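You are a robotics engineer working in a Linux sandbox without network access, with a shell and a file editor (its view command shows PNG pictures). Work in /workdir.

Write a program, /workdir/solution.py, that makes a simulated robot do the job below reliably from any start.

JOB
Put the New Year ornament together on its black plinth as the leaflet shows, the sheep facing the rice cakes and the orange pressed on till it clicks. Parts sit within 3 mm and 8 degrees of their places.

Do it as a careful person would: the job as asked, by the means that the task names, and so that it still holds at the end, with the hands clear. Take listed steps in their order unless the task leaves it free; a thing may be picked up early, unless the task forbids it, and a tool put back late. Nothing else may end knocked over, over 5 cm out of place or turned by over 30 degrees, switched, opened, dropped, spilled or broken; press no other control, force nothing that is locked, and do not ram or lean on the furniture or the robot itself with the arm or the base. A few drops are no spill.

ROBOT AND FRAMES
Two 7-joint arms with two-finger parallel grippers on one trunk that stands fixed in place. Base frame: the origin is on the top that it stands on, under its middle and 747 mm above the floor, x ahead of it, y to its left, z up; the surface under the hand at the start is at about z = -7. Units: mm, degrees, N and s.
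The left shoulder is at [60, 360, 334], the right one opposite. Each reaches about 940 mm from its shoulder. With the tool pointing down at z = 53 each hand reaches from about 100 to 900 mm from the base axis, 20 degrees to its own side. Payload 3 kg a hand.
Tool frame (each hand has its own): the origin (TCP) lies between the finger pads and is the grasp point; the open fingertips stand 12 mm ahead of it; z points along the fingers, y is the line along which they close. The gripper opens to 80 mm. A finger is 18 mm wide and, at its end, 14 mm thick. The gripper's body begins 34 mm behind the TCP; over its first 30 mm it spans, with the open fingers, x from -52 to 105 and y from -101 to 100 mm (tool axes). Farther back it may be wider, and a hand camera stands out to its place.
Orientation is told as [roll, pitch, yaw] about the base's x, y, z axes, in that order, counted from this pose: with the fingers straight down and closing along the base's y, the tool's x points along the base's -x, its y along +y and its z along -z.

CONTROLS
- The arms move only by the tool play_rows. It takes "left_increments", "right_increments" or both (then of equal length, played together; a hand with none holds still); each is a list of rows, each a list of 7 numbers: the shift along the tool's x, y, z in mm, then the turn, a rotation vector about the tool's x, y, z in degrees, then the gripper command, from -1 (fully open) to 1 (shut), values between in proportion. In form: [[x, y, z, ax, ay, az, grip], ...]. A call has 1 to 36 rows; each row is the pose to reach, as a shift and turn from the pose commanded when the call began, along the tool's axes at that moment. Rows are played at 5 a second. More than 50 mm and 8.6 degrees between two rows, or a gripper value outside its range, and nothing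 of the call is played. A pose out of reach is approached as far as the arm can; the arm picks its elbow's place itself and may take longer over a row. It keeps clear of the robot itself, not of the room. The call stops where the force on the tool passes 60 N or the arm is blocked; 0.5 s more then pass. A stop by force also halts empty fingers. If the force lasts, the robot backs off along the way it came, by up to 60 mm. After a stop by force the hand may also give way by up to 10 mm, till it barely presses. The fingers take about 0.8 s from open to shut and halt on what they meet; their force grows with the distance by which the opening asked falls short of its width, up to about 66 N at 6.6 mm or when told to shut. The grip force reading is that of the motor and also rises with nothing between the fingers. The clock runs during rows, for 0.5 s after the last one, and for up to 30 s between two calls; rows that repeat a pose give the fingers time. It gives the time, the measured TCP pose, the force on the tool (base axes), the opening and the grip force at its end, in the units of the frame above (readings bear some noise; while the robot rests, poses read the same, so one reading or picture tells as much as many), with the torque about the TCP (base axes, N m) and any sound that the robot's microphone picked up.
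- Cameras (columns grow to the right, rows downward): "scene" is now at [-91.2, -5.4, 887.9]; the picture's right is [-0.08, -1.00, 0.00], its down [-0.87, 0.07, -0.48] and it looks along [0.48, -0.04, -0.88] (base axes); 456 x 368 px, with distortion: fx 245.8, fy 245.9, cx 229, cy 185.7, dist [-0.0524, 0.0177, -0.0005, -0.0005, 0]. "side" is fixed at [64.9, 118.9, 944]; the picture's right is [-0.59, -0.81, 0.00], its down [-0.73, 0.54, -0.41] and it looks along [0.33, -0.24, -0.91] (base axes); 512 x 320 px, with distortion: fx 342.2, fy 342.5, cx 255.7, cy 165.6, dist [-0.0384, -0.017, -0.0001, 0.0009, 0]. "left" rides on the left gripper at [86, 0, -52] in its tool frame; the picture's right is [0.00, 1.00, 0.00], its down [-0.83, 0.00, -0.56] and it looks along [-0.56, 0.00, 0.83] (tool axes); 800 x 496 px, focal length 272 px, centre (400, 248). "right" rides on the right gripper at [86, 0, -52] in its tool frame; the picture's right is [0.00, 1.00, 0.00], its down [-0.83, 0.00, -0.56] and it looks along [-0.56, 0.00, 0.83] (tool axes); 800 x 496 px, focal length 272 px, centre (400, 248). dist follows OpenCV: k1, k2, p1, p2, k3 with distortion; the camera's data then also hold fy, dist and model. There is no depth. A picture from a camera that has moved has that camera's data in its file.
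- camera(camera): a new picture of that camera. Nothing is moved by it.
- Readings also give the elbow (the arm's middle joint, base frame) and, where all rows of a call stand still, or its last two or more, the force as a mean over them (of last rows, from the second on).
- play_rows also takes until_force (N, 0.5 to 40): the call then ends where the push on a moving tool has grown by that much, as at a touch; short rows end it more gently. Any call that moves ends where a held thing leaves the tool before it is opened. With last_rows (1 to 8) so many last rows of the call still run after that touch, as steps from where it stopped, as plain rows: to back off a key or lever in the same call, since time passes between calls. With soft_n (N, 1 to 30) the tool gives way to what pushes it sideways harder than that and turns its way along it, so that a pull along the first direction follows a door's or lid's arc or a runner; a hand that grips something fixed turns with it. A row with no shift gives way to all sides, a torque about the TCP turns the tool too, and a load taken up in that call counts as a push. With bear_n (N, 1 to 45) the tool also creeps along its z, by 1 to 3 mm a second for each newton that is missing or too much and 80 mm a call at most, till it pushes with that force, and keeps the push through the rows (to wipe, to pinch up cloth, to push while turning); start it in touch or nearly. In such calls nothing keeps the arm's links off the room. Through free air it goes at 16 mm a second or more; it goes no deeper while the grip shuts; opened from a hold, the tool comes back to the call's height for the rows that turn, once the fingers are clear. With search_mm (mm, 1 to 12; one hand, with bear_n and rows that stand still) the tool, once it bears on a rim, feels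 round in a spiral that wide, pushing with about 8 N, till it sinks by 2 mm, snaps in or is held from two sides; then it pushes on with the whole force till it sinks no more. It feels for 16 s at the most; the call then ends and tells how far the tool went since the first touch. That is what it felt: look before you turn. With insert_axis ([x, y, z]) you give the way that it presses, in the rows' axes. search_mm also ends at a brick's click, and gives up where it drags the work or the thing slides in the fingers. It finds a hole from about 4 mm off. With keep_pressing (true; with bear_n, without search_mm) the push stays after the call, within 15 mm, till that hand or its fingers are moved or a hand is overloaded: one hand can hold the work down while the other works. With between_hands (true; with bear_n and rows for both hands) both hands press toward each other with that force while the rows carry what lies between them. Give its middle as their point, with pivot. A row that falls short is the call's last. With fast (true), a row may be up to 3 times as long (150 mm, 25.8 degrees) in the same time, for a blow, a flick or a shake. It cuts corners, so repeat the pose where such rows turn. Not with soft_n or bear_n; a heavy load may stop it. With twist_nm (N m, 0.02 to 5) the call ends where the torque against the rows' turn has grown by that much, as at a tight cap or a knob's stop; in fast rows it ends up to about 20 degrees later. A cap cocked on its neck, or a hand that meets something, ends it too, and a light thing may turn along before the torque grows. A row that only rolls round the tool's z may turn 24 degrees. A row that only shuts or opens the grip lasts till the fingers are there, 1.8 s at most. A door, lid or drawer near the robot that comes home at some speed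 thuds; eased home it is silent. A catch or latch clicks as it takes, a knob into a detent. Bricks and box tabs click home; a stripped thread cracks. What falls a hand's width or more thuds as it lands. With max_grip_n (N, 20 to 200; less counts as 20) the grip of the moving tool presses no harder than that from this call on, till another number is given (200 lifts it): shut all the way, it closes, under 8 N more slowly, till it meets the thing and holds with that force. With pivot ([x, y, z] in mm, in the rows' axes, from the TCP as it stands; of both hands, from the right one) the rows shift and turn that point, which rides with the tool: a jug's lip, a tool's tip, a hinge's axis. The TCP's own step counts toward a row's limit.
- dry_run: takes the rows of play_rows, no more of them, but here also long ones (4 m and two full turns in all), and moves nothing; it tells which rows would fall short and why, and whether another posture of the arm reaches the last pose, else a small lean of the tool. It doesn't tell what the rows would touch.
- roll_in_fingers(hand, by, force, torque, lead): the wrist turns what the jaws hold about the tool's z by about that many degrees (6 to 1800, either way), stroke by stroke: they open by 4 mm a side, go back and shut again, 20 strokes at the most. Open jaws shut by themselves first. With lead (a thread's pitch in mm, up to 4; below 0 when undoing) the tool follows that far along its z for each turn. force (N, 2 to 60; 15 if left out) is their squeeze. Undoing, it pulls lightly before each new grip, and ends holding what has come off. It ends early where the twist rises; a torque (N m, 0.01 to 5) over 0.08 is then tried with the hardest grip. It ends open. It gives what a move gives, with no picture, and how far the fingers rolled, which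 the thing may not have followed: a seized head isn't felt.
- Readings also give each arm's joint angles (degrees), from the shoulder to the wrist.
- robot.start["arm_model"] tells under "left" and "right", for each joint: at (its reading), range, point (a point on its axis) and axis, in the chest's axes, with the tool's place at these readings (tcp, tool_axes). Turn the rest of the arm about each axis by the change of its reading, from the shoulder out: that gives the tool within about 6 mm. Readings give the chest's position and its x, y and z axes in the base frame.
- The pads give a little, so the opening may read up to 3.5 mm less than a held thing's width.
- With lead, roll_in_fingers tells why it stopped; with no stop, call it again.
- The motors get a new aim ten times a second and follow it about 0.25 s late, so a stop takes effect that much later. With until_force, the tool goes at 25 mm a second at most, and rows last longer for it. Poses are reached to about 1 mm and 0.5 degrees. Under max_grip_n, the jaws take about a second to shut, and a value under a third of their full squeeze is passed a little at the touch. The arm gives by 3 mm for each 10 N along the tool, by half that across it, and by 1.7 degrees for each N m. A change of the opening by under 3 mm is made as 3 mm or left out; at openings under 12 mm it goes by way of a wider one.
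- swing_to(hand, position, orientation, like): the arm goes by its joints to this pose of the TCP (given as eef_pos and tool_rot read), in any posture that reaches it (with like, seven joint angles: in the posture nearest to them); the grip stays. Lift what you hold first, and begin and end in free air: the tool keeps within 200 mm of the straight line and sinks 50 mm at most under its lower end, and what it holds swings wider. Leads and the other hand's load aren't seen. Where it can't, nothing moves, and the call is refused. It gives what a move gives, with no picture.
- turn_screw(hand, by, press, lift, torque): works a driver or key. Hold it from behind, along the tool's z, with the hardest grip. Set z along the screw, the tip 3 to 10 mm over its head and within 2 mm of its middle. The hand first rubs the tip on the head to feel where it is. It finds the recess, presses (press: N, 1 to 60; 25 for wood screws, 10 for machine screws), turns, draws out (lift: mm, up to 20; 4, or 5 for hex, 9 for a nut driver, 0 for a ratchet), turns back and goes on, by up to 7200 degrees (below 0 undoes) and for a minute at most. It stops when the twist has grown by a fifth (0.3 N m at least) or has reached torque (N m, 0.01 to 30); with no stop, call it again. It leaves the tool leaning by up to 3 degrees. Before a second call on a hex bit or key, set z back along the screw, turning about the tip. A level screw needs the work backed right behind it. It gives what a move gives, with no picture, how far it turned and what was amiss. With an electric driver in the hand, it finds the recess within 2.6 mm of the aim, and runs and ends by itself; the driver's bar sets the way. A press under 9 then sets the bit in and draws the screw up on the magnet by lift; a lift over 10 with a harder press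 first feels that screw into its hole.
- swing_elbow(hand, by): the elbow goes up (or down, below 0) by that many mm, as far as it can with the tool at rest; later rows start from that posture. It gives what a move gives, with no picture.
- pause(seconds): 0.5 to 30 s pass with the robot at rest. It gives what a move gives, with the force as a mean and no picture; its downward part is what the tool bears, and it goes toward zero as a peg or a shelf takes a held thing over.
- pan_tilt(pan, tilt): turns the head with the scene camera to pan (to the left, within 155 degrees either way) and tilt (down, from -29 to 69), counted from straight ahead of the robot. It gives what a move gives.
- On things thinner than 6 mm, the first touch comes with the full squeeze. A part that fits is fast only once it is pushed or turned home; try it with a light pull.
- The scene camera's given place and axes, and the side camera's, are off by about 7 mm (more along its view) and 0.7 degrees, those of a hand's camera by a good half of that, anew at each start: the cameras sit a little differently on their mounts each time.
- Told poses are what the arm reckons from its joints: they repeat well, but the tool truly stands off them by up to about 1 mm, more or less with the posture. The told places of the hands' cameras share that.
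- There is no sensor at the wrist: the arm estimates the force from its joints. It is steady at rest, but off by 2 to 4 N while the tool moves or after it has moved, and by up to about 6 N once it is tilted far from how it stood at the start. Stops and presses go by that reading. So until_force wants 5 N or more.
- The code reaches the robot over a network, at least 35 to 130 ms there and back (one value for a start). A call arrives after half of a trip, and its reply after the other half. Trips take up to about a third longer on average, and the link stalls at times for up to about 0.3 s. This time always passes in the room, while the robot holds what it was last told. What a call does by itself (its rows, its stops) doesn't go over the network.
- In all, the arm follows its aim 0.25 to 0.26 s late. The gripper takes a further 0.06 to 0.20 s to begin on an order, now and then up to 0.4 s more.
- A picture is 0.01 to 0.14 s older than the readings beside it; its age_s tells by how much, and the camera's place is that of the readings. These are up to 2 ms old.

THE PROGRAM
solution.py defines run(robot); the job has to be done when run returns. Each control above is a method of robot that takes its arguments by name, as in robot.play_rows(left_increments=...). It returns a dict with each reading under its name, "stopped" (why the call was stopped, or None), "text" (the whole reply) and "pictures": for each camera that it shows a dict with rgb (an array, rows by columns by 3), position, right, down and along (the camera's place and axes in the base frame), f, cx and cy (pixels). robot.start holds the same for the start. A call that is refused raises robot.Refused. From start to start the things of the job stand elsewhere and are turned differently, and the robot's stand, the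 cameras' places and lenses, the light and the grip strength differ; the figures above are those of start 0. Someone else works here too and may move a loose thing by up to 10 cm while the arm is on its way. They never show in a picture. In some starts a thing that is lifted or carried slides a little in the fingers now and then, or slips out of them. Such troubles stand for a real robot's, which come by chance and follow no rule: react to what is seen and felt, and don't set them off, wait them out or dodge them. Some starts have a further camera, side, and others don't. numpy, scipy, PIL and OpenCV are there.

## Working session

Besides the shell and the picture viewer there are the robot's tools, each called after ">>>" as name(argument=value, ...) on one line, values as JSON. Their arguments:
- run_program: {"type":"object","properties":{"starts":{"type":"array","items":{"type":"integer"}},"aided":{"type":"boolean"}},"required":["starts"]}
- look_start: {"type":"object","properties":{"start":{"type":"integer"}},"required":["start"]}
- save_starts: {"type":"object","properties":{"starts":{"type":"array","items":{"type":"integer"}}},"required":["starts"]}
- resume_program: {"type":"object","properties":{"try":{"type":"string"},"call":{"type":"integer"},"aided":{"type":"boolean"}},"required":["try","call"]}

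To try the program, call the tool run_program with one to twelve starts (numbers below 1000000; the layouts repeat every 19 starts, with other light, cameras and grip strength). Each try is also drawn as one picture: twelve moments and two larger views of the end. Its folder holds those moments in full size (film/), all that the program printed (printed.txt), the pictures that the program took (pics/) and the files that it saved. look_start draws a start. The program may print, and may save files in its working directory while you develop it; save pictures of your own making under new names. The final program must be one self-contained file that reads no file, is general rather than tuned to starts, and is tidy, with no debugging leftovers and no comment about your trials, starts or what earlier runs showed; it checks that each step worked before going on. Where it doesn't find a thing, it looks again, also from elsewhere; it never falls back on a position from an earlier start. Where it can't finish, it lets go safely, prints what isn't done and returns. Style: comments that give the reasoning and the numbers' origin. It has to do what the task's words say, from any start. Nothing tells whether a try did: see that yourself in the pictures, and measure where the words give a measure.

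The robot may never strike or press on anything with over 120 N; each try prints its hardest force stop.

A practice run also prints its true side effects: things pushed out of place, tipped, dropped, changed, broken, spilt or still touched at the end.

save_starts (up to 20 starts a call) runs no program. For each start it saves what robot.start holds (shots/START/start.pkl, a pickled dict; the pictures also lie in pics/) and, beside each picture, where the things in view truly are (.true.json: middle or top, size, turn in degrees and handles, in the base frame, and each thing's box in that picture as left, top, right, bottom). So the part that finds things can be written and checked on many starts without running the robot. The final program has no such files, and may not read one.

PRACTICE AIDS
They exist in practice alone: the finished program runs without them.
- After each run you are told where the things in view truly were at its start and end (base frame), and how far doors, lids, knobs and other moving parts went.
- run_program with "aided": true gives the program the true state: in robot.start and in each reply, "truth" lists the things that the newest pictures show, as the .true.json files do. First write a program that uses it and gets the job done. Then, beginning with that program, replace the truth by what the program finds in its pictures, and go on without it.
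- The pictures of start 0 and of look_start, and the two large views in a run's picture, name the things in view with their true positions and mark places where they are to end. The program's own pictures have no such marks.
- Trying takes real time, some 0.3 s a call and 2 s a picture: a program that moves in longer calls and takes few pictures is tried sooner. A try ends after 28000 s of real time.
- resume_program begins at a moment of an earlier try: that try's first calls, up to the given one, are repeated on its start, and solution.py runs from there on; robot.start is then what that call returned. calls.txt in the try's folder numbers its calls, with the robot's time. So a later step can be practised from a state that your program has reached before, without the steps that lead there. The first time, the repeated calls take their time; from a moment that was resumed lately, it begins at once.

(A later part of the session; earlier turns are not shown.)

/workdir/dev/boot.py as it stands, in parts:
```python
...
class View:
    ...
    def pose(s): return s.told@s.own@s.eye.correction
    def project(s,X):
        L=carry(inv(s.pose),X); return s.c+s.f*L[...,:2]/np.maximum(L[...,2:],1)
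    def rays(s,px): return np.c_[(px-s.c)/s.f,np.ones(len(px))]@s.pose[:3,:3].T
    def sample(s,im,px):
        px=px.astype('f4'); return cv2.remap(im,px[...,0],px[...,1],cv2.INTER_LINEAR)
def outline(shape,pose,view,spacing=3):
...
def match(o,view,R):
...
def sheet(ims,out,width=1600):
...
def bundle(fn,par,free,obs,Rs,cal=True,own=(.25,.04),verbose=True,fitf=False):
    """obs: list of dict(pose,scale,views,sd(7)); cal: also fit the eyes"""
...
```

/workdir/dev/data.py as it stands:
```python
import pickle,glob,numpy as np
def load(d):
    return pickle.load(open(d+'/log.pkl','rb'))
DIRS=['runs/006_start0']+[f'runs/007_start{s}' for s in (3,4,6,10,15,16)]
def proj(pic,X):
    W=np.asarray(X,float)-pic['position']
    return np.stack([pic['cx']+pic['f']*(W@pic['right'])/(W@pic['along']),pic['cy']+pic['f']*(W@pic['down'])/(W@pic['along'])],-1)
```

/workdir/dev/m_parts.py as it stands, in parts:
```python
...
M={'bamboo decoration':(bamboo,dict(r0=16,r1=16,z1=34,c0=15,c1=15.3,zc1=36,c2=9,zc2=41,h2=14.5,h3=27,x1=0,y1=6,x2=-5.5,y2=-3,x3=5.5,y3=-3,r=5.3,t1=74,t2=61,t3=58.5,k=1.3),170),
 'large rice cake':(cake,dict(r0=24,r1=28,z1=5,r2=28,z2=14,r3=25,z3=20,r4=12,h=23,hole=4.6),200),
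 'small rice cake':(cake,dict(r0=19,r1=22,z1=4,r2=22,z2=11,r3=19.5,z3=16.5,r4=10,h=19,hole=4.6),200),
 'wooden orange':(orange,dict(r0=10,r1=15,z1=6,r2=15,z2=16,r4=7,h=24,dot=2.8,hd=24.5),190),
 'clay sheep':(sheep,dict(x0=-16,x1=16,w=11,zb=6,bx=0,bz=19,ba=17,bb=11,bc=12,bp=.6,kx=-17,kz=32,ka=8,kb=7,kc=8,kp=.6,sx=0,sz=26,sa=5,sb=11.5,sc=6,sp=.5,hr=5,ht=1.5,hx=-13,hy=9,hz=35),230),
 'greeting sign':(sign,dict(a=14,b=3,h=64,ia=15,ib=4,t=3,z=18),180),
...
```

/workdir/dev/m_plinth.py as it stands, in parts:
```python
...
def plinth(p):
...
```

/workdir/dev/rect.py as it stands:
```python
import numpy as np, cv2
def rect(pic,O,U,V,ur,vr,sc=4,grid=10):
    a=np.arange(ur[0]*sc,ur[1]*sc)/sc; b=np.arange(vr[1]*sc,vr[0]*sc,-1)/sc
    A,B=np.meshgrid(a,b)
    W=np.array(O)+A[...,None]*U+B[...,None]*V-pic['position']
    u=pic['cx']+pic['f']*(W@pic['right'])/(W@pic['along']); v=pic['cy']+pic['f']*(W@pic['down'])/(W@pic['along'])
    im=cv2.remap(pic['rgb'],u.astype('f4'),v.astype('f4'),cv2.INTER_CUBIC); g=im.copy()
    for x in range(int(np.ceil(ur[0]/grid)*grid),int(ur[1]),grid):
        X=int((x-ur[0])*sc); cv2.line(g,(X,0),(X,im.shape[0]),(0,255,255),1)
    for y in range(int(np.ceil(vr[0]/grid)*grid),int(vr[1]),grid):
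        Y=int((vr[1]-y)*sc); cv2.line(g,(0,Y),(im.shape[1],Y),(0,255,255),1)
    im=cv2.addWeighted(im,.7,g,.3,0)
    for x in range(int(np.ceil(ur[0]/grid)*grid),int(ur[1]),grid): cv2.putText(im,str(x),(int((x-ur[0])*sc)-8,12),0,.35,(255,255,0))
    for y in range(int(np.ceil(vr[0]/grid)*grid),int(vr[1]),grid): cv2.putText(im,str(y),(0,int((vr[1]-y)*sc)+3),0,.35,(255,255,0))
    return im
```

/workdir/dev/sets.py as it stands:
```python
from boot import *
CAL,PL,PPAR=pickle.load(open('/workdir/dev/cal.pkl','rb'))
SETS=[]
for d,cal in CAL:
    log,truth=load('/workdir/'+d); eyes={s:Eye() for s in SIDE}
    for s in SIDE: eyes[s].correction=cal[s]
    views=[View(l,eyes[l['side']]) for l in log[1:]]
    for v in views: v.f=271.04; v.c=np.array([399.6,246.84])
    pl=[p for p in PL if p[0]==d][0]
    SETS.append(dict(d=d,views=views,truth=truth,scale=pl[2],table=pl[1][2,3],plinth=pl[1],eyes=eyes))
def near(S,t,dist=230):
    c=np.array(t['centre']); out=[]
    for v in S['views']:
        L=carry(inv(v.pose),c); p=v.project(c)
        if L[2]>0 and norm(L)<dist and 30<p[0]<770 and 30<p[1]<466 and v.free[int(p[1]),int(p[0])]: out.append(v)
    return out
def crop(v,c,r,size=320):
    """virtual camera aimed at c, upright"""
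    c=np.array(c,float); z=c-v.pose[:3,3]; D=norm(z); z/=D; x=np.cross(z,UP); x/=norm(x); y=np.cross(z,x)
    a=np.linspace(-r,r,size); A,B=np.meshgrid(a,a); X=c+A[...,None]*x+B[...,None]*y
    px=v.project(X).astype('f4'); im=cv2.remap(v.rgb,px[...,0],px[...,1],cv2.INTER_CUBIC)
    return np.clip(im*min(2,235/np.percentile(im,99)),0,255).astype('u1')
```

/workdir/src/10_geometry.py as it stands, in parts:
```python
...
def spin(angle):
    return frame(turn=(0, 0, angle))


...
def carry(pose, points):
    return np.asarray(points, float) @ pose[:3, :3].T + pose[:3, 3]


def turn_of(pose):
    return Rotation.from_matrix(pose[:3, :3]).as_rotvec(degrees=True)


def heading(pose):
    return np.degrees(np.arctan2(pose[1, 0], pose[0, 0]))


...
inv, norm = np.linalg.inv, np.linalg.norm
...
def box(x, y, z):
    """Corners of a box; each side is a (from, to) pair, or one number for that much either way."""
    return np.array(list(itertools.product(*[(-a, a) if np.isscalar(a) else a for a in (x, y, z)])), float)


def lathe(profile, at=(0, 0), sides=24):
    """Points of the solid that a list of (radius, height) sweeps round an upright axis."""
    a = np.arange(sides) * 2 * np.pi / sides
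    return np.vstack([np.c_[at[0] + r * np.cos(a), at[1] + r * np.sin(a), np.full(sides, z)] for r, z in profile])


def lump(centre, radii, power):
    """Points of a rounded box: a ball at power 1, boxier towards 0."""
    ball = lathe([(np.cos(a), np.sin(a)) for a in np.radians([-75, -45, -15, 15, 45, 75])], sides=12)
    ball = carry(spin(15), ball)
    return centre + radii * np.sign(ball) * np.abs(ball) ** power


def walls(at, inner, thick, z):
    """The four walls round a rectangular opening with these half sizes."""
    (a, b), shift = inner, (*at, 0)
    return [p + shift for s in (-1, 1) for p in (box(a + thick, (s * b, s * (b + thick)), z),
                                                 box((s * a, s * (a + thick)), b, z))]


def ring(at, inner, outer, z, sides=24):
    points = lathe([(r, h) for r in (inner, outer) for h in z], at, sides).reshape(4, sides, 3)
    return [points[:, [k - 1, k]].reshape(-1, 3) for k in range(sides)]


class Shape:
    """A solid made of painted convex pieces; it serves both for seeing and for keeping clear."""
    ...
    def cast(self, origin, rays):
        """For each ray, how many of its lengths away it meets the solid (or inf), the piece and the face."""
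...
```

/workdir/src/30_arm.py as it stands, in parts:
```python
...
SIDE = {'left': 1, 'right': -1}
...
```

```bash
cd /workdir && cat > /tmp/a.py <<'E'
import sys; sys.path.insert(0,'/workdir/dev')
from sets import *
import m_plinth, m_parts
par=dict(PPAR); obs=[]
for S in SETS:
    for v in S['views']: v.f=272.; v.c=np.array([399.5,247.])
    t=[t for t in S['truth'] if 'plinth' in t['name']]
    print(len(t),end=' ')
    vs=[v for v in S['views'] if v.tag in('plinth','survey') or (lambda p:0<p[0]<800 and 150<p[1]<496)(v.project(S['plinth'][:3,3]))]
    sh=Shape(m_plinth.plinth(par),S['scale'])
    def good(v):
        o=outline(sh,S['plinth'],v)
        if o is None or len(o['P'])<50: return False
        off,w=match(o,v,4); return np.median(np.abs(off))<1.0
    n=len(vs); vs=[v for v in vs if good(v)]; print(n,len(vs),end='; ')
    ss=[np.dot(u['size'],m)/np.dot(m,m) for u in S['truth'] for k,m in (('plinth',[220,130,104]),('board',[180,200,24]),('gold screen',[100,6,115])) if u['name'].endswith(k)]
    P0=S['plinth'].copy(); P0[2,3]=t[0]['foot_top_z'][0]; P0[:3,:3]=spin(heading(P0))[:3,:3]
    obs.append(dict(pose=S['plinth'].copy(),pose0=P0,scale=S['scale'],scale0=np.mean(ss),views=vs,sd=[1,1,.3,.05,.05,.5,.0007],d=S['d']))
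bundle(m_plinth.plinth,par,[k for k in par if k!='foot'],obs,[3,2,2,2,1.5,1.5,1.5])
print({k:round(float(v),2) for k,v in par.items()})
vec=lambda M:np.r_[M[:3,3],turn_of(M)]
for ob in obs: print(ob['d'],len(ob['views']),vec(inv(ob['pose0'])@ob['pose']),round(ob['scale0'],4),round(ob['scale'],4),np.std([vec(v.own) for v in ob['views']],0))
pickle.dump(([(S['d'],{s:e.correction for s,e in S['eyes'].items()}) for S in SETS],[(ob['d'],ob['pose'],ob['scale']) for ob in obs],par),open('dev/cal.pkl','wb'))
E
export OMP_NUM_THREADS=1 OPENBLAS_NUM_THREADS=1; time python3 /tmp/a.py; sed -i 's/v.f=271.04; v.c=np.array(\[399.6,246.84\])/v.f=272.; v.c=np.array([399.5,247.])/' dev/sets.py; python3 dev/m_parts.py bamboo sheep sign 'gold screen' 'e rice' 'l rice' orange | grep -v '^R'
```

```text
1 21 13; 1 16 13; 2 15 9; 1 17 8; 1 13 11; 1 14 12; 1 15 11; R 3 n 104424 med 0.467; R 2 n 102613 med 0.274; R 2 n 102657 med 0.235; R 2 n 102845 med 0.22; R 1.5 n 101295 med 0.204; R 1.5 n 101087 med 0.201; R 1.5 n 101149 med 0.197; 
{'L': 109.05, 'W': 64.23, 'slab': 20.02, 'sy': 54.16, 'sa': 50.42, 'sb': 3.31, 'st': 4.16, 'sz': 31.66, 'rx': 83.27, 'ry': 26.11, 'ri': 16.27, 'ro': 19.78, 'rz': 28.83, 'gx': -78.21, 'gy': -40.15, 'ga': 14.25, 'gb': 3.29, 'gt': 4.21, 'gz': 31.67, 'hx': 78.26, 'hy': -40.11, 'ha': 16.34, 'hb': 11.33, 'ht': 3.17, 'hz': 26.63, 'foot': 24.0, 't0': 48.32, 't1': 51.84, 'tray': 39.33, 'red': 35.95, 'pap': 31.23, 'cy': -12.0, 'pr': 3.96, 'p1': 102.52, 'p2': 104.03, 'pr2': 2.87}
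runs/006_start0 13 [ 0.04 -0.03  0.1   0.03  0.    0.1 ] 0.9399 0.94 [0.14 0.12 0.1  0.01 0.02 0.01]
runs/007_start3 13 [-0.05 -0.03 -0.19  0.04 -0.01  0.02] 0.9598 0.9597 [0.18 0.07 0.06 0.01 0.02 0.01]
runs/007_start4 9 [ 0.03 -0.69  0.2   0.03  0.02  0.06] 0.9449 0.9447 [0.19 0.19 0.1  0.02 0.01 0.01]
runs/007_start6 8 [-0.24 -0.9   0.15 -0.02  0.01 -0.04] 0.9411 0.9412 [0.08 0.07 0.08 0.01 0.01 0.01]
runs/007_start10 11 [-0.08 -0.03  0.18  0.02  0.   -0.01] 1.0 0.9996 [0.16 0.1  0.1  0.01 0.02 0.01]
runs/007_start15 12 [ 0.06 -0.19 -0.26 -0.06 -0.02  0.02] 0.9903 0.991 [0.18 0.15 0.15 0.01 0.02 0.01]
runs/007_start16 11 [-0.01 -0.09  0.12  0.   -0.05 -0.02] 0.93 0.9298 [0.16 0.13 0.12 0.02 0.01 0.01]
bamboo decoration {'r0': 15.83, 'r1': 16.13, 'z1': 33.79, 'c0': 14.94, 'c1': 15.71, 'zc1': 35.84, 'c2': 9.0, 'zc2': 41.0, 'h2': 14.51, 'h3': 26.52, 'x1': 0.0, 'y1': 5.92, 'x2': -5.21, 'y2': -3.02, 'x3': 5.14, 'y3': -3.05, 'r': 5.17, 't1': 73.82, 't2': 59.85, 't3': 59.91, 'k': 1.28}
   12 [ 0.16  0.23  0.02  0.   -0.   -0.03] [0.42 0.46 0.05 0.   0.   0.13]
large rice cake {'r0': 24.0, 'r1': 28.12, 'z1': 4.98, 'r2': 28.07, 'z2': 14.94, 'r3': 24.35, 'z3': 20.64, 'r4': 12.0, 'h': 22.98, 'hole': 4.18}
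   7 [-0.01 -0.26 -0.   -0.   -0.   -0.  ] [0.46 0.42 0.15 0.   0.   0.02]
small rice cake {'r0': 19.0, 'r1': 22.04, 'z1': 4.97, 'r2': 22.04, 'z2': 10.83, 'r3': 18.77, 'z3': 16.03, 'r4': 10.0, 'h': 18.87, 'hole': 4.15}
   7 [-0.08 -0.16  0.01 -0.   -0.    0.01] [0.22 0.55 0.05 0.   0.   0.01]
wooden orange {'r0': 10.0, 'r1': 15.12, 'z1': 6.1, 'r2': 15.09, 'z2': 16.22, 'r4': 7.78, 'h': 24.03, 'dot': 2.97, 'hd': 23.81}
   8 [-0.23  0.27  0.    0.    0.   -0.  ] [0.37 0.43 0.06 0.   0.   0.01]
clay sheep {'x0': -16.0, 'x1': 15.31, 'w': 10.49, 'zb': 7.97, 'bx': 0.87, 'bz': 20.73, 'ba': 16.73, 'bb': 11.31, 'bc': 11.12, 'bp': 0.49, 'kx': -16.73, 'kz': 31.76, 'ka': 8.25, 'kb': 7.22, 'kc': 7.95, 'kp': 0.61, 'sx': 1.01, 'sz': 24.93, 'sa': 3.67, 'sb': 10.62, 'sc': 6.86, 'sp': 0.13, 'hr': 5.22, 'ht': 1.46, 'hx': -12.27, 'hy': 8.51, 'hz': 35.17}
   7 [-0.76 -0.3   0.05  0.   -0.    0.06] [0.26 0.38 0.05 0.   0.   0.22]
greeting sign {'a': 14.12, 'b': 3.08, 'h': 64.08, 'ia': 15.06, 'ib': 3.43, 't': 4.91, 'z': 17.72}
   7 [ 0.05 -0.2  -0.01 -0.   -0.    0.09] [0.47 0.22 0.07 0.   0.   0.21]
gold screen {'a': 50.1, 'b': 3.01, 'h': 115.03, 'ga': 47.29, 'gh': 111.97, 'sr': 16.09, 'sz': 90.47, 'ia': 51.03, 'ib': 3.2, 't': 5.09, 'z': 18.15}
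   7 [-0.05 -0.16  0.01 -0.    0.   -0.05] [0.34 0.35 0.11 0.01 0.01 0.18]
real	0m23.378s
user	0m20.950s
sys	0m1.:00s
```

```bash
cd /workdir
cat > src/20_kit.py <<'E'


# ---------------------------------------------------------------- the kit
# Sizes are those of the kit at full size, measured in pictures from many sides; all its parts share one
# scale, which is measured at each start. A model stands on z = 0 with its front to -y, as in the leaflet.

def cane(x, y, height):
    """A bamboo cane and its slanted cut, which faces the front."""
    stem, cut = lathe([(5.2, 30), (5.2, height)], (x, y), 12), lathe([(4.2, height - 1), (4.2, height + 0.1)], (x, y), 12)
    for points in stem[12:], cut:
        points[:, 2] += 1.28 * (points[:, 1] - y)
    return [('green', stem), ('cream', cut)]


def cake(radius, height):
    profile = [(radius - 4, 0), (radius, 5), (radius, height - 8), (radius - 3.5, height - 2.6), (radius * 0.44, height)]
    return [('white', lathe(profile, sides=32)), ('dark', lathe([(4.2, -0.05), (4.2, height + 0.05)], sides=16))]


def disc(profile, at):
    """A lathed piece whose axis runs from front to back."""
    return lathe(profile, sides=16)[:, [0, 2, 1]] + at


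def painted(paint, pieces):
    return [(paint, piece) for piece in pieces]


SLAB, STAND, PEG = 20, 52, 104  # heights of the plinth's top, of its offering stand and of the peg
MODELS = {
    'plinth': [('black', box(108.7, 64, (0, SLAB))),
               *painted('red', walls((0, 54), (50.3, 3.3), 4.15, (SLAB, 31.8))),
               *painted('red', ring((-83, 26), 16.25, 19.75, (SLAB, 29)) + ring((83, 26), 16.25, 19.75, (SLAB, 29))),
               *painted('red', walls((-78, -40), (14.2, 3.3), 4.15, (SLAB, 31.8))),
               *painted('red', walls((78, -40), (16.3, 11.3), 3.15, (SLAB, 26.8))),
               *[(paint, box(half, (-12 - half, -12 + half), z)) for paint, half, z in (
                   ('wood', 24, (SLAB, 48.4)), ('wood', 39.2, (48.4, STAND - 0.1)), ('red', 35.85, (50, STAND)),
                   ('white', 31.1, (50, STAND + 0.1)))],
               ('wood', lathe([(3.95, STAND), (3.95, PEG - 1.5), (2.9, PEG)], (0, -12), 16))],
    'screen': [('black', box(50, 3, (0, 115))), ('gold', box(47.2, (-3.1, 0), (3, 112))),
               ('red', disc([(16.2, -3.2), (16.2, 0)], (0, 0, 90.5)))],
    'bamboo': [('wood', lathe([(16, 0), (16, 34)])), ('pine', lathe([(15.2, 34), (15.6, 36), (9, 41)])),
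               *[('dark', lathe([(16.2, z - 0.6), (16.2, z + 0.6)])) for z in (14.5, 26.5)],
               *cane(0, 6, 73.8), *cane(-5.2, -3, 59.9), *cane(5.2, -3, 59.9)],
    'large cake': cake(28, 23),
    'small cake': cake(22, 19),
    'orange': [('orange', lathe([(10, 0), (15, 6), (15, 16.2), (7.7, 24)])),
               ('pine', lathe([(3, 23), (3, 24.1)], sides=12))],
    'sign': [('wood', box(14, 3, (0, 64)))],
    'sheep': [('black', box(15.7, 10.7, (0, 8))), ('white', lump((1.2, 0, 20.7), (16.7, 11.3, 11.1), 0.49)),
              ('skin', lump((-16.4, 0, 31.8), (8.2, 7.2, 7.9), 0.6)), ('red', lump((1.3, 0, 24.9), (3.7, 10.6, 6.9), 0.13)),
              *[('gold', disc([(4.2, -1.5), (5.2, 0), (4.2, 1.5)], (-12, y, 35.2))) for y in (-8.5, 8.5)]]}
E
cat > /tmp/col.py <<'E'
import sys; sys.path.insert(0,'/workdir/dev')
from sets import *
exec(open('/workdir/src/20_kit.py').read())
FN={'screen':'goldscreen','bamboo':'bamboodecoration','large cake':'largecake','small cake':'smallcake','orange':'woodenorange','sign':'greetingsign','sheep':'claysheep'}
out=[]
for S in SETS:
    things=[('plinth',S['plinth'])]+[(n,P) for n,f in FN.items() for d,P,s in pickle.load(open(f'dev/fit_{f}.pkl','rb'))[1] if d==S['d']]
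    sh={n:Shape(m,S['scale']) for n,m in MODELS.items()}
    for vi,v in enumerate(S['views']):
        for n,P in things:
            o=outline(sh[n],P,v) if carry(inv(v.pose),P[:3,3])[2]>30 else None
            if o is None or len(o['P'])<15: continue
            off,w=match(o,v,3)
            if np.median(np.abs(off))>.8: continue
            lo,hi=o['px'].min(0),o['px'].max(0); px=np.random.default_rng(0).uniform(lo,hi,(1200,2)).round()
            px=px[v.sample(v.free,px[None])[0]>.99]
            B=inv(P); eye=carry(B,v.pose[:3,3]); r=[sh[n].cast(eye,v.rays(px+dd)@B[:3,:3].T) for dd in ((1,0),(-.5,.8),(-.5,-.8))]
            pa=[np.where(a[0]<1e9,sh[n].paints[a[1]],'') for a in r]; ok=(pa[0]==pa[1])&(pa[0]==pa[2])
            col=v.rgb[px[:,1].astype(int),px[:,0].astype(int)]
            for p in set(pa[0][ok]):
                out.append((S['d'],v.side,vi,v.tag,n,str(p),col[ok&(pa[0]==p)]))
pickle.dump(out,open('/tmp/col.pkl','wb'))
F=lambda c:(lambda l:np.stack([l[...,0]-l[...,1],l[...,1]-l[...,2],l.mean(-1)],-1))(np.log(c+6))
for S in SETS:
    for side in SIDE:
        W=[(o[2],np.median(o[6],0)) for o in out if o[0]==S['d'] and o[1]==side and o[4]=='plinth' and o[5]=='white']
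        est=[]
        for v in S['views']:
            if v.side==side:
                c=v.rgb[::3,::3].reshape(-1,3); c=c[c.max(1)<250]; m=c.min(1); est.append(F(np.median(c[m>np.percentile(m,90)],0)))
        est=np.array(est); f=F(np.array([w for _,w in W]))
        print(S['d'][-8:],side[0],'paper',f.mean(0),f.std(0),'est survey',est[:2].mean(0),'all',est.mean(0),est.std(0))
E
export OMP_NUM_THREADS=1 OPENBLAS_NUM_THREADS=1; time python3 /tmp/col.py
```

```text
Traceback (most recent call last):
  File "/tmp/col.py", line 13, in <module>
    off,w=match(o,v,3)
          ~~~~~^^^^^^^
  File "/workdir/dev/boot.py", line 49, in match
    d=np.array([np.subtract(ALB[b],ALB[a]) if a and b and a!=b else (0,0,0) for a,b in zip(o['p1'],o['p2'])],float); dn=norm(d,axis=1)
                            ~~~^^^
KeyError: np.str_('dark')

real	0m1.330s
user	0m0.515s
sys	0m0.745s
```

```bash
cd /workdir && sed -i "s/^ALB={/ALB={'dark':(40,35,30),/" dev/boot.py; export OMP_NUM_THREADS=1 OPENBLAS_NUM_THREADS=1; time python3 /tmp/col.py
```

```text
Traceback (most recent call last):
  File "/tmp/col.py", line 11, in <module>
    o=outline(sh[n],P,v) if carry(inv(v.pose),P[:3,3])[2]>30 else None
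      ~~~~~~~^^^^^^^^^^^
  File "/workdir/dev/boot.py", line 32, in outline
    ok=(view.sample(view.free,px[None])[0]>.99)
        ~~~~~~~~~~~^^^^^^^^^^^^^^^^^^^^
  File "/workdir/dev/boot.py", line 23, in sample
    px=px.astype('f4'); return cv2.remap(im,px[...,0],px[...,1],cv2.INTER_LINEAR)
                               ~~~~~~~~~^^^^^^^^^^^^^^^^^^^^^^^^^^^^^^^^^^^^^^^^^
cv2.error: OpenCV(4.12.0) /io/opencv/modules/imgproc/src/imgwarp.cpp:1713: error: (-215:Assertion failed) dst.cols < SHRT_MAX && dst.rows < SHRT_MAX && src.cols < SHRT_MAX && src.rows < SHRT_MAX in function 'remap'


real	0m1.895s
user	0m1.201s
sys	0m0.693s
```

```bash
cd /workdir && sed -i "s/if carry(inv(v.pose),P\[:3,3\])\[2\]>30 else None/if carry(inv(v.pose),P[:3,3])[2]>70 and (np.abs(v.project(P[:3,3])-v.c)<(450,300)).all() else None/" /tmp/col.py; export OMP_NUM_THREADS=1 OPENBLAS_NUM_THREADS=1; time python3 /tmp/col.py
```

```text
6_start0 l paper [-0.03  0.1   5.39] [0.06 0.07 0.16] est survey [0.04 0.14 5.22] all [0.03 0.15 5.25] [0.02 0.02 0.07]
6_start0 r paper [0.14 0.13 5.28] [0.05 0.01 0.21] est survey [0.18 0.09 5.18] all [0.18 0.1  5.08] [0.02 0.02 0.08]
7_start3 l paper [0.02 0.07 5.36] [0.06 0.05 0.2 ] est survey [0.09 0.16 5.28] all [0.08 0.14 5.27] [0.03 0.04 0.08]
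7_start3 r paper [0.16 0.07 5.37] [0.06 0.02 0.11] est survey [0.25 0.06 5.27] all [0.22 0.02 5.23] [0.04 0.04 0.06]
7_start4 l paper [0.13 0.13 5.37] [0.06 0.03 0.08] est survey [0.16 0.12 5.27] all [0.13 0.11 5.31] [0.05 0.02 0.09]
7_start4 r paper [0.2  0.2  5.22] [0.04 0.01 0.15] est survey [0.19 0.18 5.15] all [0.2  0.19 5.07] [0.02 0.02 0.14]
7_start6 l paper [0.03 0.05 5.41] [0.04 0.06 0.2 ] est survey [0.08 0.16 5.21] all [0.08 0.15 5.24] [0.02 0.04 0.09]
7_start6 r paper [-0.06  0.06  5.41] [0.02 0.03 0.15] est survey [-0.02  0.04  5.19] all [-0.05  0.02  5.13] [0.03 0.03 0.14]
_start10 l paper [-0.03 -0.01  5.46] [0.03 0.04 0.08] est survey [0.02 0.01 5.46] all [ 0.  -0.   5.4] [0.02 0.02 0.05]
_start10 r paper [0.   0.01 5.44] [0.04 0.04 0.08] est survey [0.03 0.   5.44] all [0.05 0.   5.35] [0.02 0.01 0.09]
_start15 l paper [0.01 0.02 5.53] [0.01 0.02 0.03] est survey [0.09 0.05 5.41] all [0.1  0.07 5.34] [0.03 0.03 0.07]
_start15 r paper [0.06 0.11 5.46] [0.03 0.04 0.05] est survey [0.12 0.12 5.32] all [0.12 0.13 5.21] [0.01 0.02 0.11]
_start16 l paper [0.22 0.2  5.06] [0.03 0.03 0.2 ] est survey [0.19 0.19 5.15] all [0.18 0.16 5.05] [0.06 0.08 0.15]
_start16 r paper [0.09 0.17 5.17] [0.01 0.02 0.22] est survey [0.05 0.14 5.26] all [0.06 0.13 5.14] [0.01 0.01 0.07]
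real	0m10.381s
user	0m9.013s
sys	0m1.285s
```

```bash
cd /workdir && cat > /tmp/a.py <<'E'
import sys; sys.path.insert(0,'/workdir/dev')
from sets import *
out=pickle.load(open('/tmp/col.pkl','rb'))
def white(v):
    c=v.rgb[::3,::3].reshape(-1,3); c=c[c.max(1)<250]; m=c.min(1); return np.median(c[m>=np.percentile(m,90)],0)
def F(c,w):
    l=np.log(c/w+.08); return np.stack([l[...,0]-l[...,1],l[...,1]-l[...,2],l[...,:2].mean(-1)],-1)
W={(S['d'],i):white(v) for S in SETS for i,v in enumerate(S['views'])}
from collections import defaultdict
D=defaultdict(list);rng=np.random.default_rng(0)
for d,side,vi,tag,n,p,c in out:
    D[n,p].append(F(c[rng.integers(len(c),size=min(30,3*len(c)))],W[d,vi]))
for k in sorted(D,key=lambda k:k[::-1]):
    f=np.vstack(D[k]); print(k,len(f),*[np.percentile(f[:,i],[3,16,50,84,97]) for i in range(3)])
for S in SETS:
    v=S['views'][1]; px=v.project(np.array([carry(S['plinth'],(x,y,0)) for x in(-125,125) for y in (-80,0,80)])).astype(int)
    t=[t for t in S['truth'] if t['name']=='rice cake board'][0]; q=v.project(np.array(t['centre'])).astype(int)
    print(S['d'][-8:],'table',np.median(F(v.rgb[px[:,1],px[:,0]],W[S['d'],1]),0),'tray',F(v.rgb[q[1],q[0]],W[S['d'],1]))
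E
python3 /tmp/a.py
```

```text
('bamboo', '') 3720 [-0.08  0.04  0.14  0.23  0.31] [-0.05  0.03  0.2   0.39  0.66] [-1.36 -0.97 -0.54 -0.28  0.09]
('large cake', '') 2700 [0.01 0.04 0.08 0.12 0.19] [0.08 0.13 0.17 0.24 0.33] [-1.21 -0.78 -0.43 -0.19 -0.01]
('orange', '') 1770 [0.04 0.11 0.22 0.36 0.52] [-0.01  0.12  0.28  0.68  1.02] [-1.52 -1.07 -0.69 -0.39 -0.17]
('plinth', '') 3000 [0.02 0.1  0.17 0.24 0.31] [-0.02  0.03  0.22  0.39  0.55] [-1.37 -0.95 -0.56 -0.28 -0.04]
('screen', '') 2370 [-0.08  0.03  0.08  0.18  0.26] [-0.07  0.05  0.15  0.28  0.47] [-1.24 -0.82 -0.45 -0.14  0.24]
('sheep', '') 2460 [-0.1   0.02  0.09  0.19  0.25] [-0.08  0.05  0.17  0.35  0.5 ] [-1.33 -0.88 -0.46 -0.12  0.3 ]
('sign', '') 2370 [-0.02  0.04  0.08  0.16  0.3 ] [0.02 0.12 0.18 0.27 0.47] [-1.2  -0.93 -0.55 -0.22 -0.05]
('small cake', '') 2520 [-0.04  0.01  0.06  0.11  0.18] [0.   0.07 0.15 0.22 0.32] [-1.06 -0.61 -0.27 -0.03  0.15]
('plinth', 'black') 3000 [-0.03  0.02  0.08  0.15  0.31] [-0.07 -0.01  0.04  0.12  0.23] [-1.84 -1.48 -1.01 -0.62 -0.26]
('screen', 'black') 2358 [-0.01  0.07  0.14  0.24  0.37] [-0.03  0.08  0.19  0.51  0.96] [-1.72 -1.49 -1.12 -0.61 -0.29]
('sheep', 'black') 2343 [-0.06  0.05  0.13  0.24  0.37] [-0.06  0.07  0.22  0.39  0.66] [-2.32 -2.01 -1.61 -1.13 -0.28]
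('bamboo', 'cream') 2406 [-0.11 -0.05  0.02  0.12  0.18] [0.06 0.17 0.25 0.36 0.46] [-0.58 -0.16  0.14  0.29  0.38]
('bamboo', 'dark') 195 [0.04 0.17 0.28 0.41 0.59] [0.07 0.22 0.42 0.7  0.88] [-2.24 -2.04 -1.48 -1.02 -0.27]
('large cake', 'dark') 2007 [-0.02  0.02  0.08  0.2   0.4 ] [-0.02  0.04  0.14  0.35  0.59] [-1.81 -1.42 -0.93 -0.52 -0.05]
('small cake', 'dark') 2259 [-0.06  0.01  0.09  0.19  0.37] [-0.04  0.04  0.15  0.27  0.57] [-1.75 -1.28 -0.86 -0.47 -0.1 ]
('screen', 'gold') 1635 [-0.06  0.07  0.18  0.24  0.29] [0.09 0.25 0.65 0.88 1.04] [-0.83 -0.52 -0.19  0.08  0.29]
('sheep', 'gold') 2400 [-0.03  0.08  0.2   0.31  0.46] [0.02 0.27 0.67 1.16 1.6 ] [-1.12 -0.78 -0.43 -0.01  0.28]
('bamboo', 'green') 3396 [-0.36 -0.29 -0.2  -0.11  0.01] [0.21 0.47 0.71 0.91 1.22] [-1.39 -1.04 -0.74 -0.36 -0.03]
('orange', 'orange') 1770 [0.12 0.32 0.51 0.61 0.7 ] [0.28 0.53 0.85 1.28 1.7 ] [-0.88 -0.58 -0.22  0.01  0.18]
('bamboo', 'pine') 3486 [-0.31 -0.25 -0.17 -0.06  0.09] [0.13 0.21 0.3  0.42 0.63] [-1.6  -1.32 -0.98 -0.69 -0.34]
('orange', 'pine') 1239 [-0.37 -0.21  0.07  0.31  0.41] [0.3  0.52 0.72 0.99 1.58] [-1.21 -0.88 -0.55 -0.23 -0.04]
('plinth', 'red') 3000 [0.27 0.65 0.98 1.25 1.52] [-0.12 -0.03  0.11  0.3   0.54] [-1.93 -1.55 -0.77 -0.31 -0.02]
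('screen', 'red') 1125 [0.15 0.61 1.02 1.2  1.3 ] [-0.02  0.03  0.31  0.6   0.97] [-1.04 -0.84 -0.58 -0.4   0.04]
('sheep', 'red') 2268 [-0.04  0.35  0.86  1.09  1.25] [-0.08  0.05  0.27  0.62  0.92] [-1.1  -0.82 -0.56 -0.14  0.3 ]
('sheep', 'skin') 2400 [-0.05  0.08  0.16  0.22  0.29] [0.   0.13 0.25 0.36 0.48] [-0.78 -0.5  -0.15  0.11  0.28]
('large cake', 'white') 2700 [-0.12 -0.08 -0.    0.06  0.11] [-0.1  -0.03  0.04  0.11  0.22] [-0.46 -0.14  0.14  0.31  0.43]
('plinth', 'white') 2817 [-0.15 -0.11 -0.03  0.04  0.07] [-0.16 -0.09  0.    0.05  0.09] [-0.21 -0.01  0.21  0.36  0.48]
('sheep', 'white') 2400 [-0.1  -0.02  0.06  0.12  0.41] [-0.07  0.02  0.12  0.25  0.35] [-0.87 -0.56 -0.1   0.21  0.33]
('small cake', 'white') 2520 [-0.12 -0.08  0.    0.09  0.15] [-0.11 -0.02  0.06  0.15  0.26] [-0.56 -0.16  0.16  0.3   0.41]
('bamboo', 'wood') 3594 [0.04 0.11 0.19 0.25 0.32] [0.16 0.29 0.43 0.6  0.77] [-1.49 -1.1  -0.72 -0.28  0.14]
('plinth', 'wood') 2952 [-0.06  0.07  0.15  0.24  0.32] [0.07 0.15 0.22 0.34 0.48] [-1.23 -0.56 -0.09  0.23  0.36]
('sign', 'wood') 2370 [-0.08  0.03  0.11  0.19  0.29] [-0.01  0.14  0.23  0.36  0.61] [-1.23 -0.72 -0.25  0.12  0.34]
6_start0 table [ 0.17  0.41 -0.37] tray [ 0.06  0.21 -0.16]
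7_start3 table [ 0.22  0.03 -0.42] tray [ 0.09  0.19 -0.27]
7_start4 table [ 0.14  0.2  -0.59] tray [ 0.1   0.18 -0.5 ]
7_start6 table [ 0.1   0.35 -0.2 ] tray [ 0.05  0.29 -0.14]
_start10 table [ 0.22  0.02 -0.47] tray [ 0.07  0.13 -0.18]
_start15 table [ 0.23  0.24 -0.69] tray [ 0.08  0.17 -0.46]
_start16 table [ 0.2   0.58 -0.63] tray [ 0.11  0.23 -0.19]
```

```bash
cd /workdir && cat > /tmp/a.py <<'E'
import sys; sys.path.insert(0,'/workdir/dev')
from sets import *
from rect import rect
ims=[]
def face(v,P,s,sgn,w,h,sc):
    a=np.arange(-w,w,1/sc); b=np.arange(h,-5,-1/sc); A,B=np.meshgrid(a,b)
    X=carry(P,np.stack([A*-sgn*s,np.full_like(A,3*sgn*s),B*s],-1)); px=v.project(X).astype('f4')
    im=cv2.remap(v.rgb,px[...,0],px[...,1],cv2.INTER_CUBIC); return np.clip(im*min(2,235/np.percentile(im,99)),0,255).astype('u1')
for f,w,h,sc in (('greetingsign',20,70,4),('goldscreen',56,120,2)):
  for sgn in (-1,1):
    L=[]
    for S in SETS:
        for d,P,s in pickle.load(open(f'dev/fit_{f}.pkl','rb'))[1]:
            if d!=S['d']: continue
            for v in S['views']:
                e=carry(inv(P),v.pose[:3,3])-(0,0,40); p=v.project(carry(P,(0,0,40)))
                if (np.abs(p-v.c)<(380,230)).all() and v.free[int(p[1]),int(p[0])] and carry(inv(v.pose),P[:3,3])[2]>0: L.append((sgn*e[1]/norm(e)**3,v,P,s))
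    L.sort(key=lambda l:-l[0]); ims+=[face(v,P,s,sgn,w,h,sc) for _,v,P,s in L[:4 if w==20 else 3]]
S=SETS[1]; ims.append(S['views'][1].rgb[::-1,::-1].astype('u1')); ims.append(SETS[6]['views'][12].rgb[::-1,::-1].astype('u1'))
sheet(ims,'v/a.png')
E
python3 /tmp/a.py
```

```text
(no output)
```

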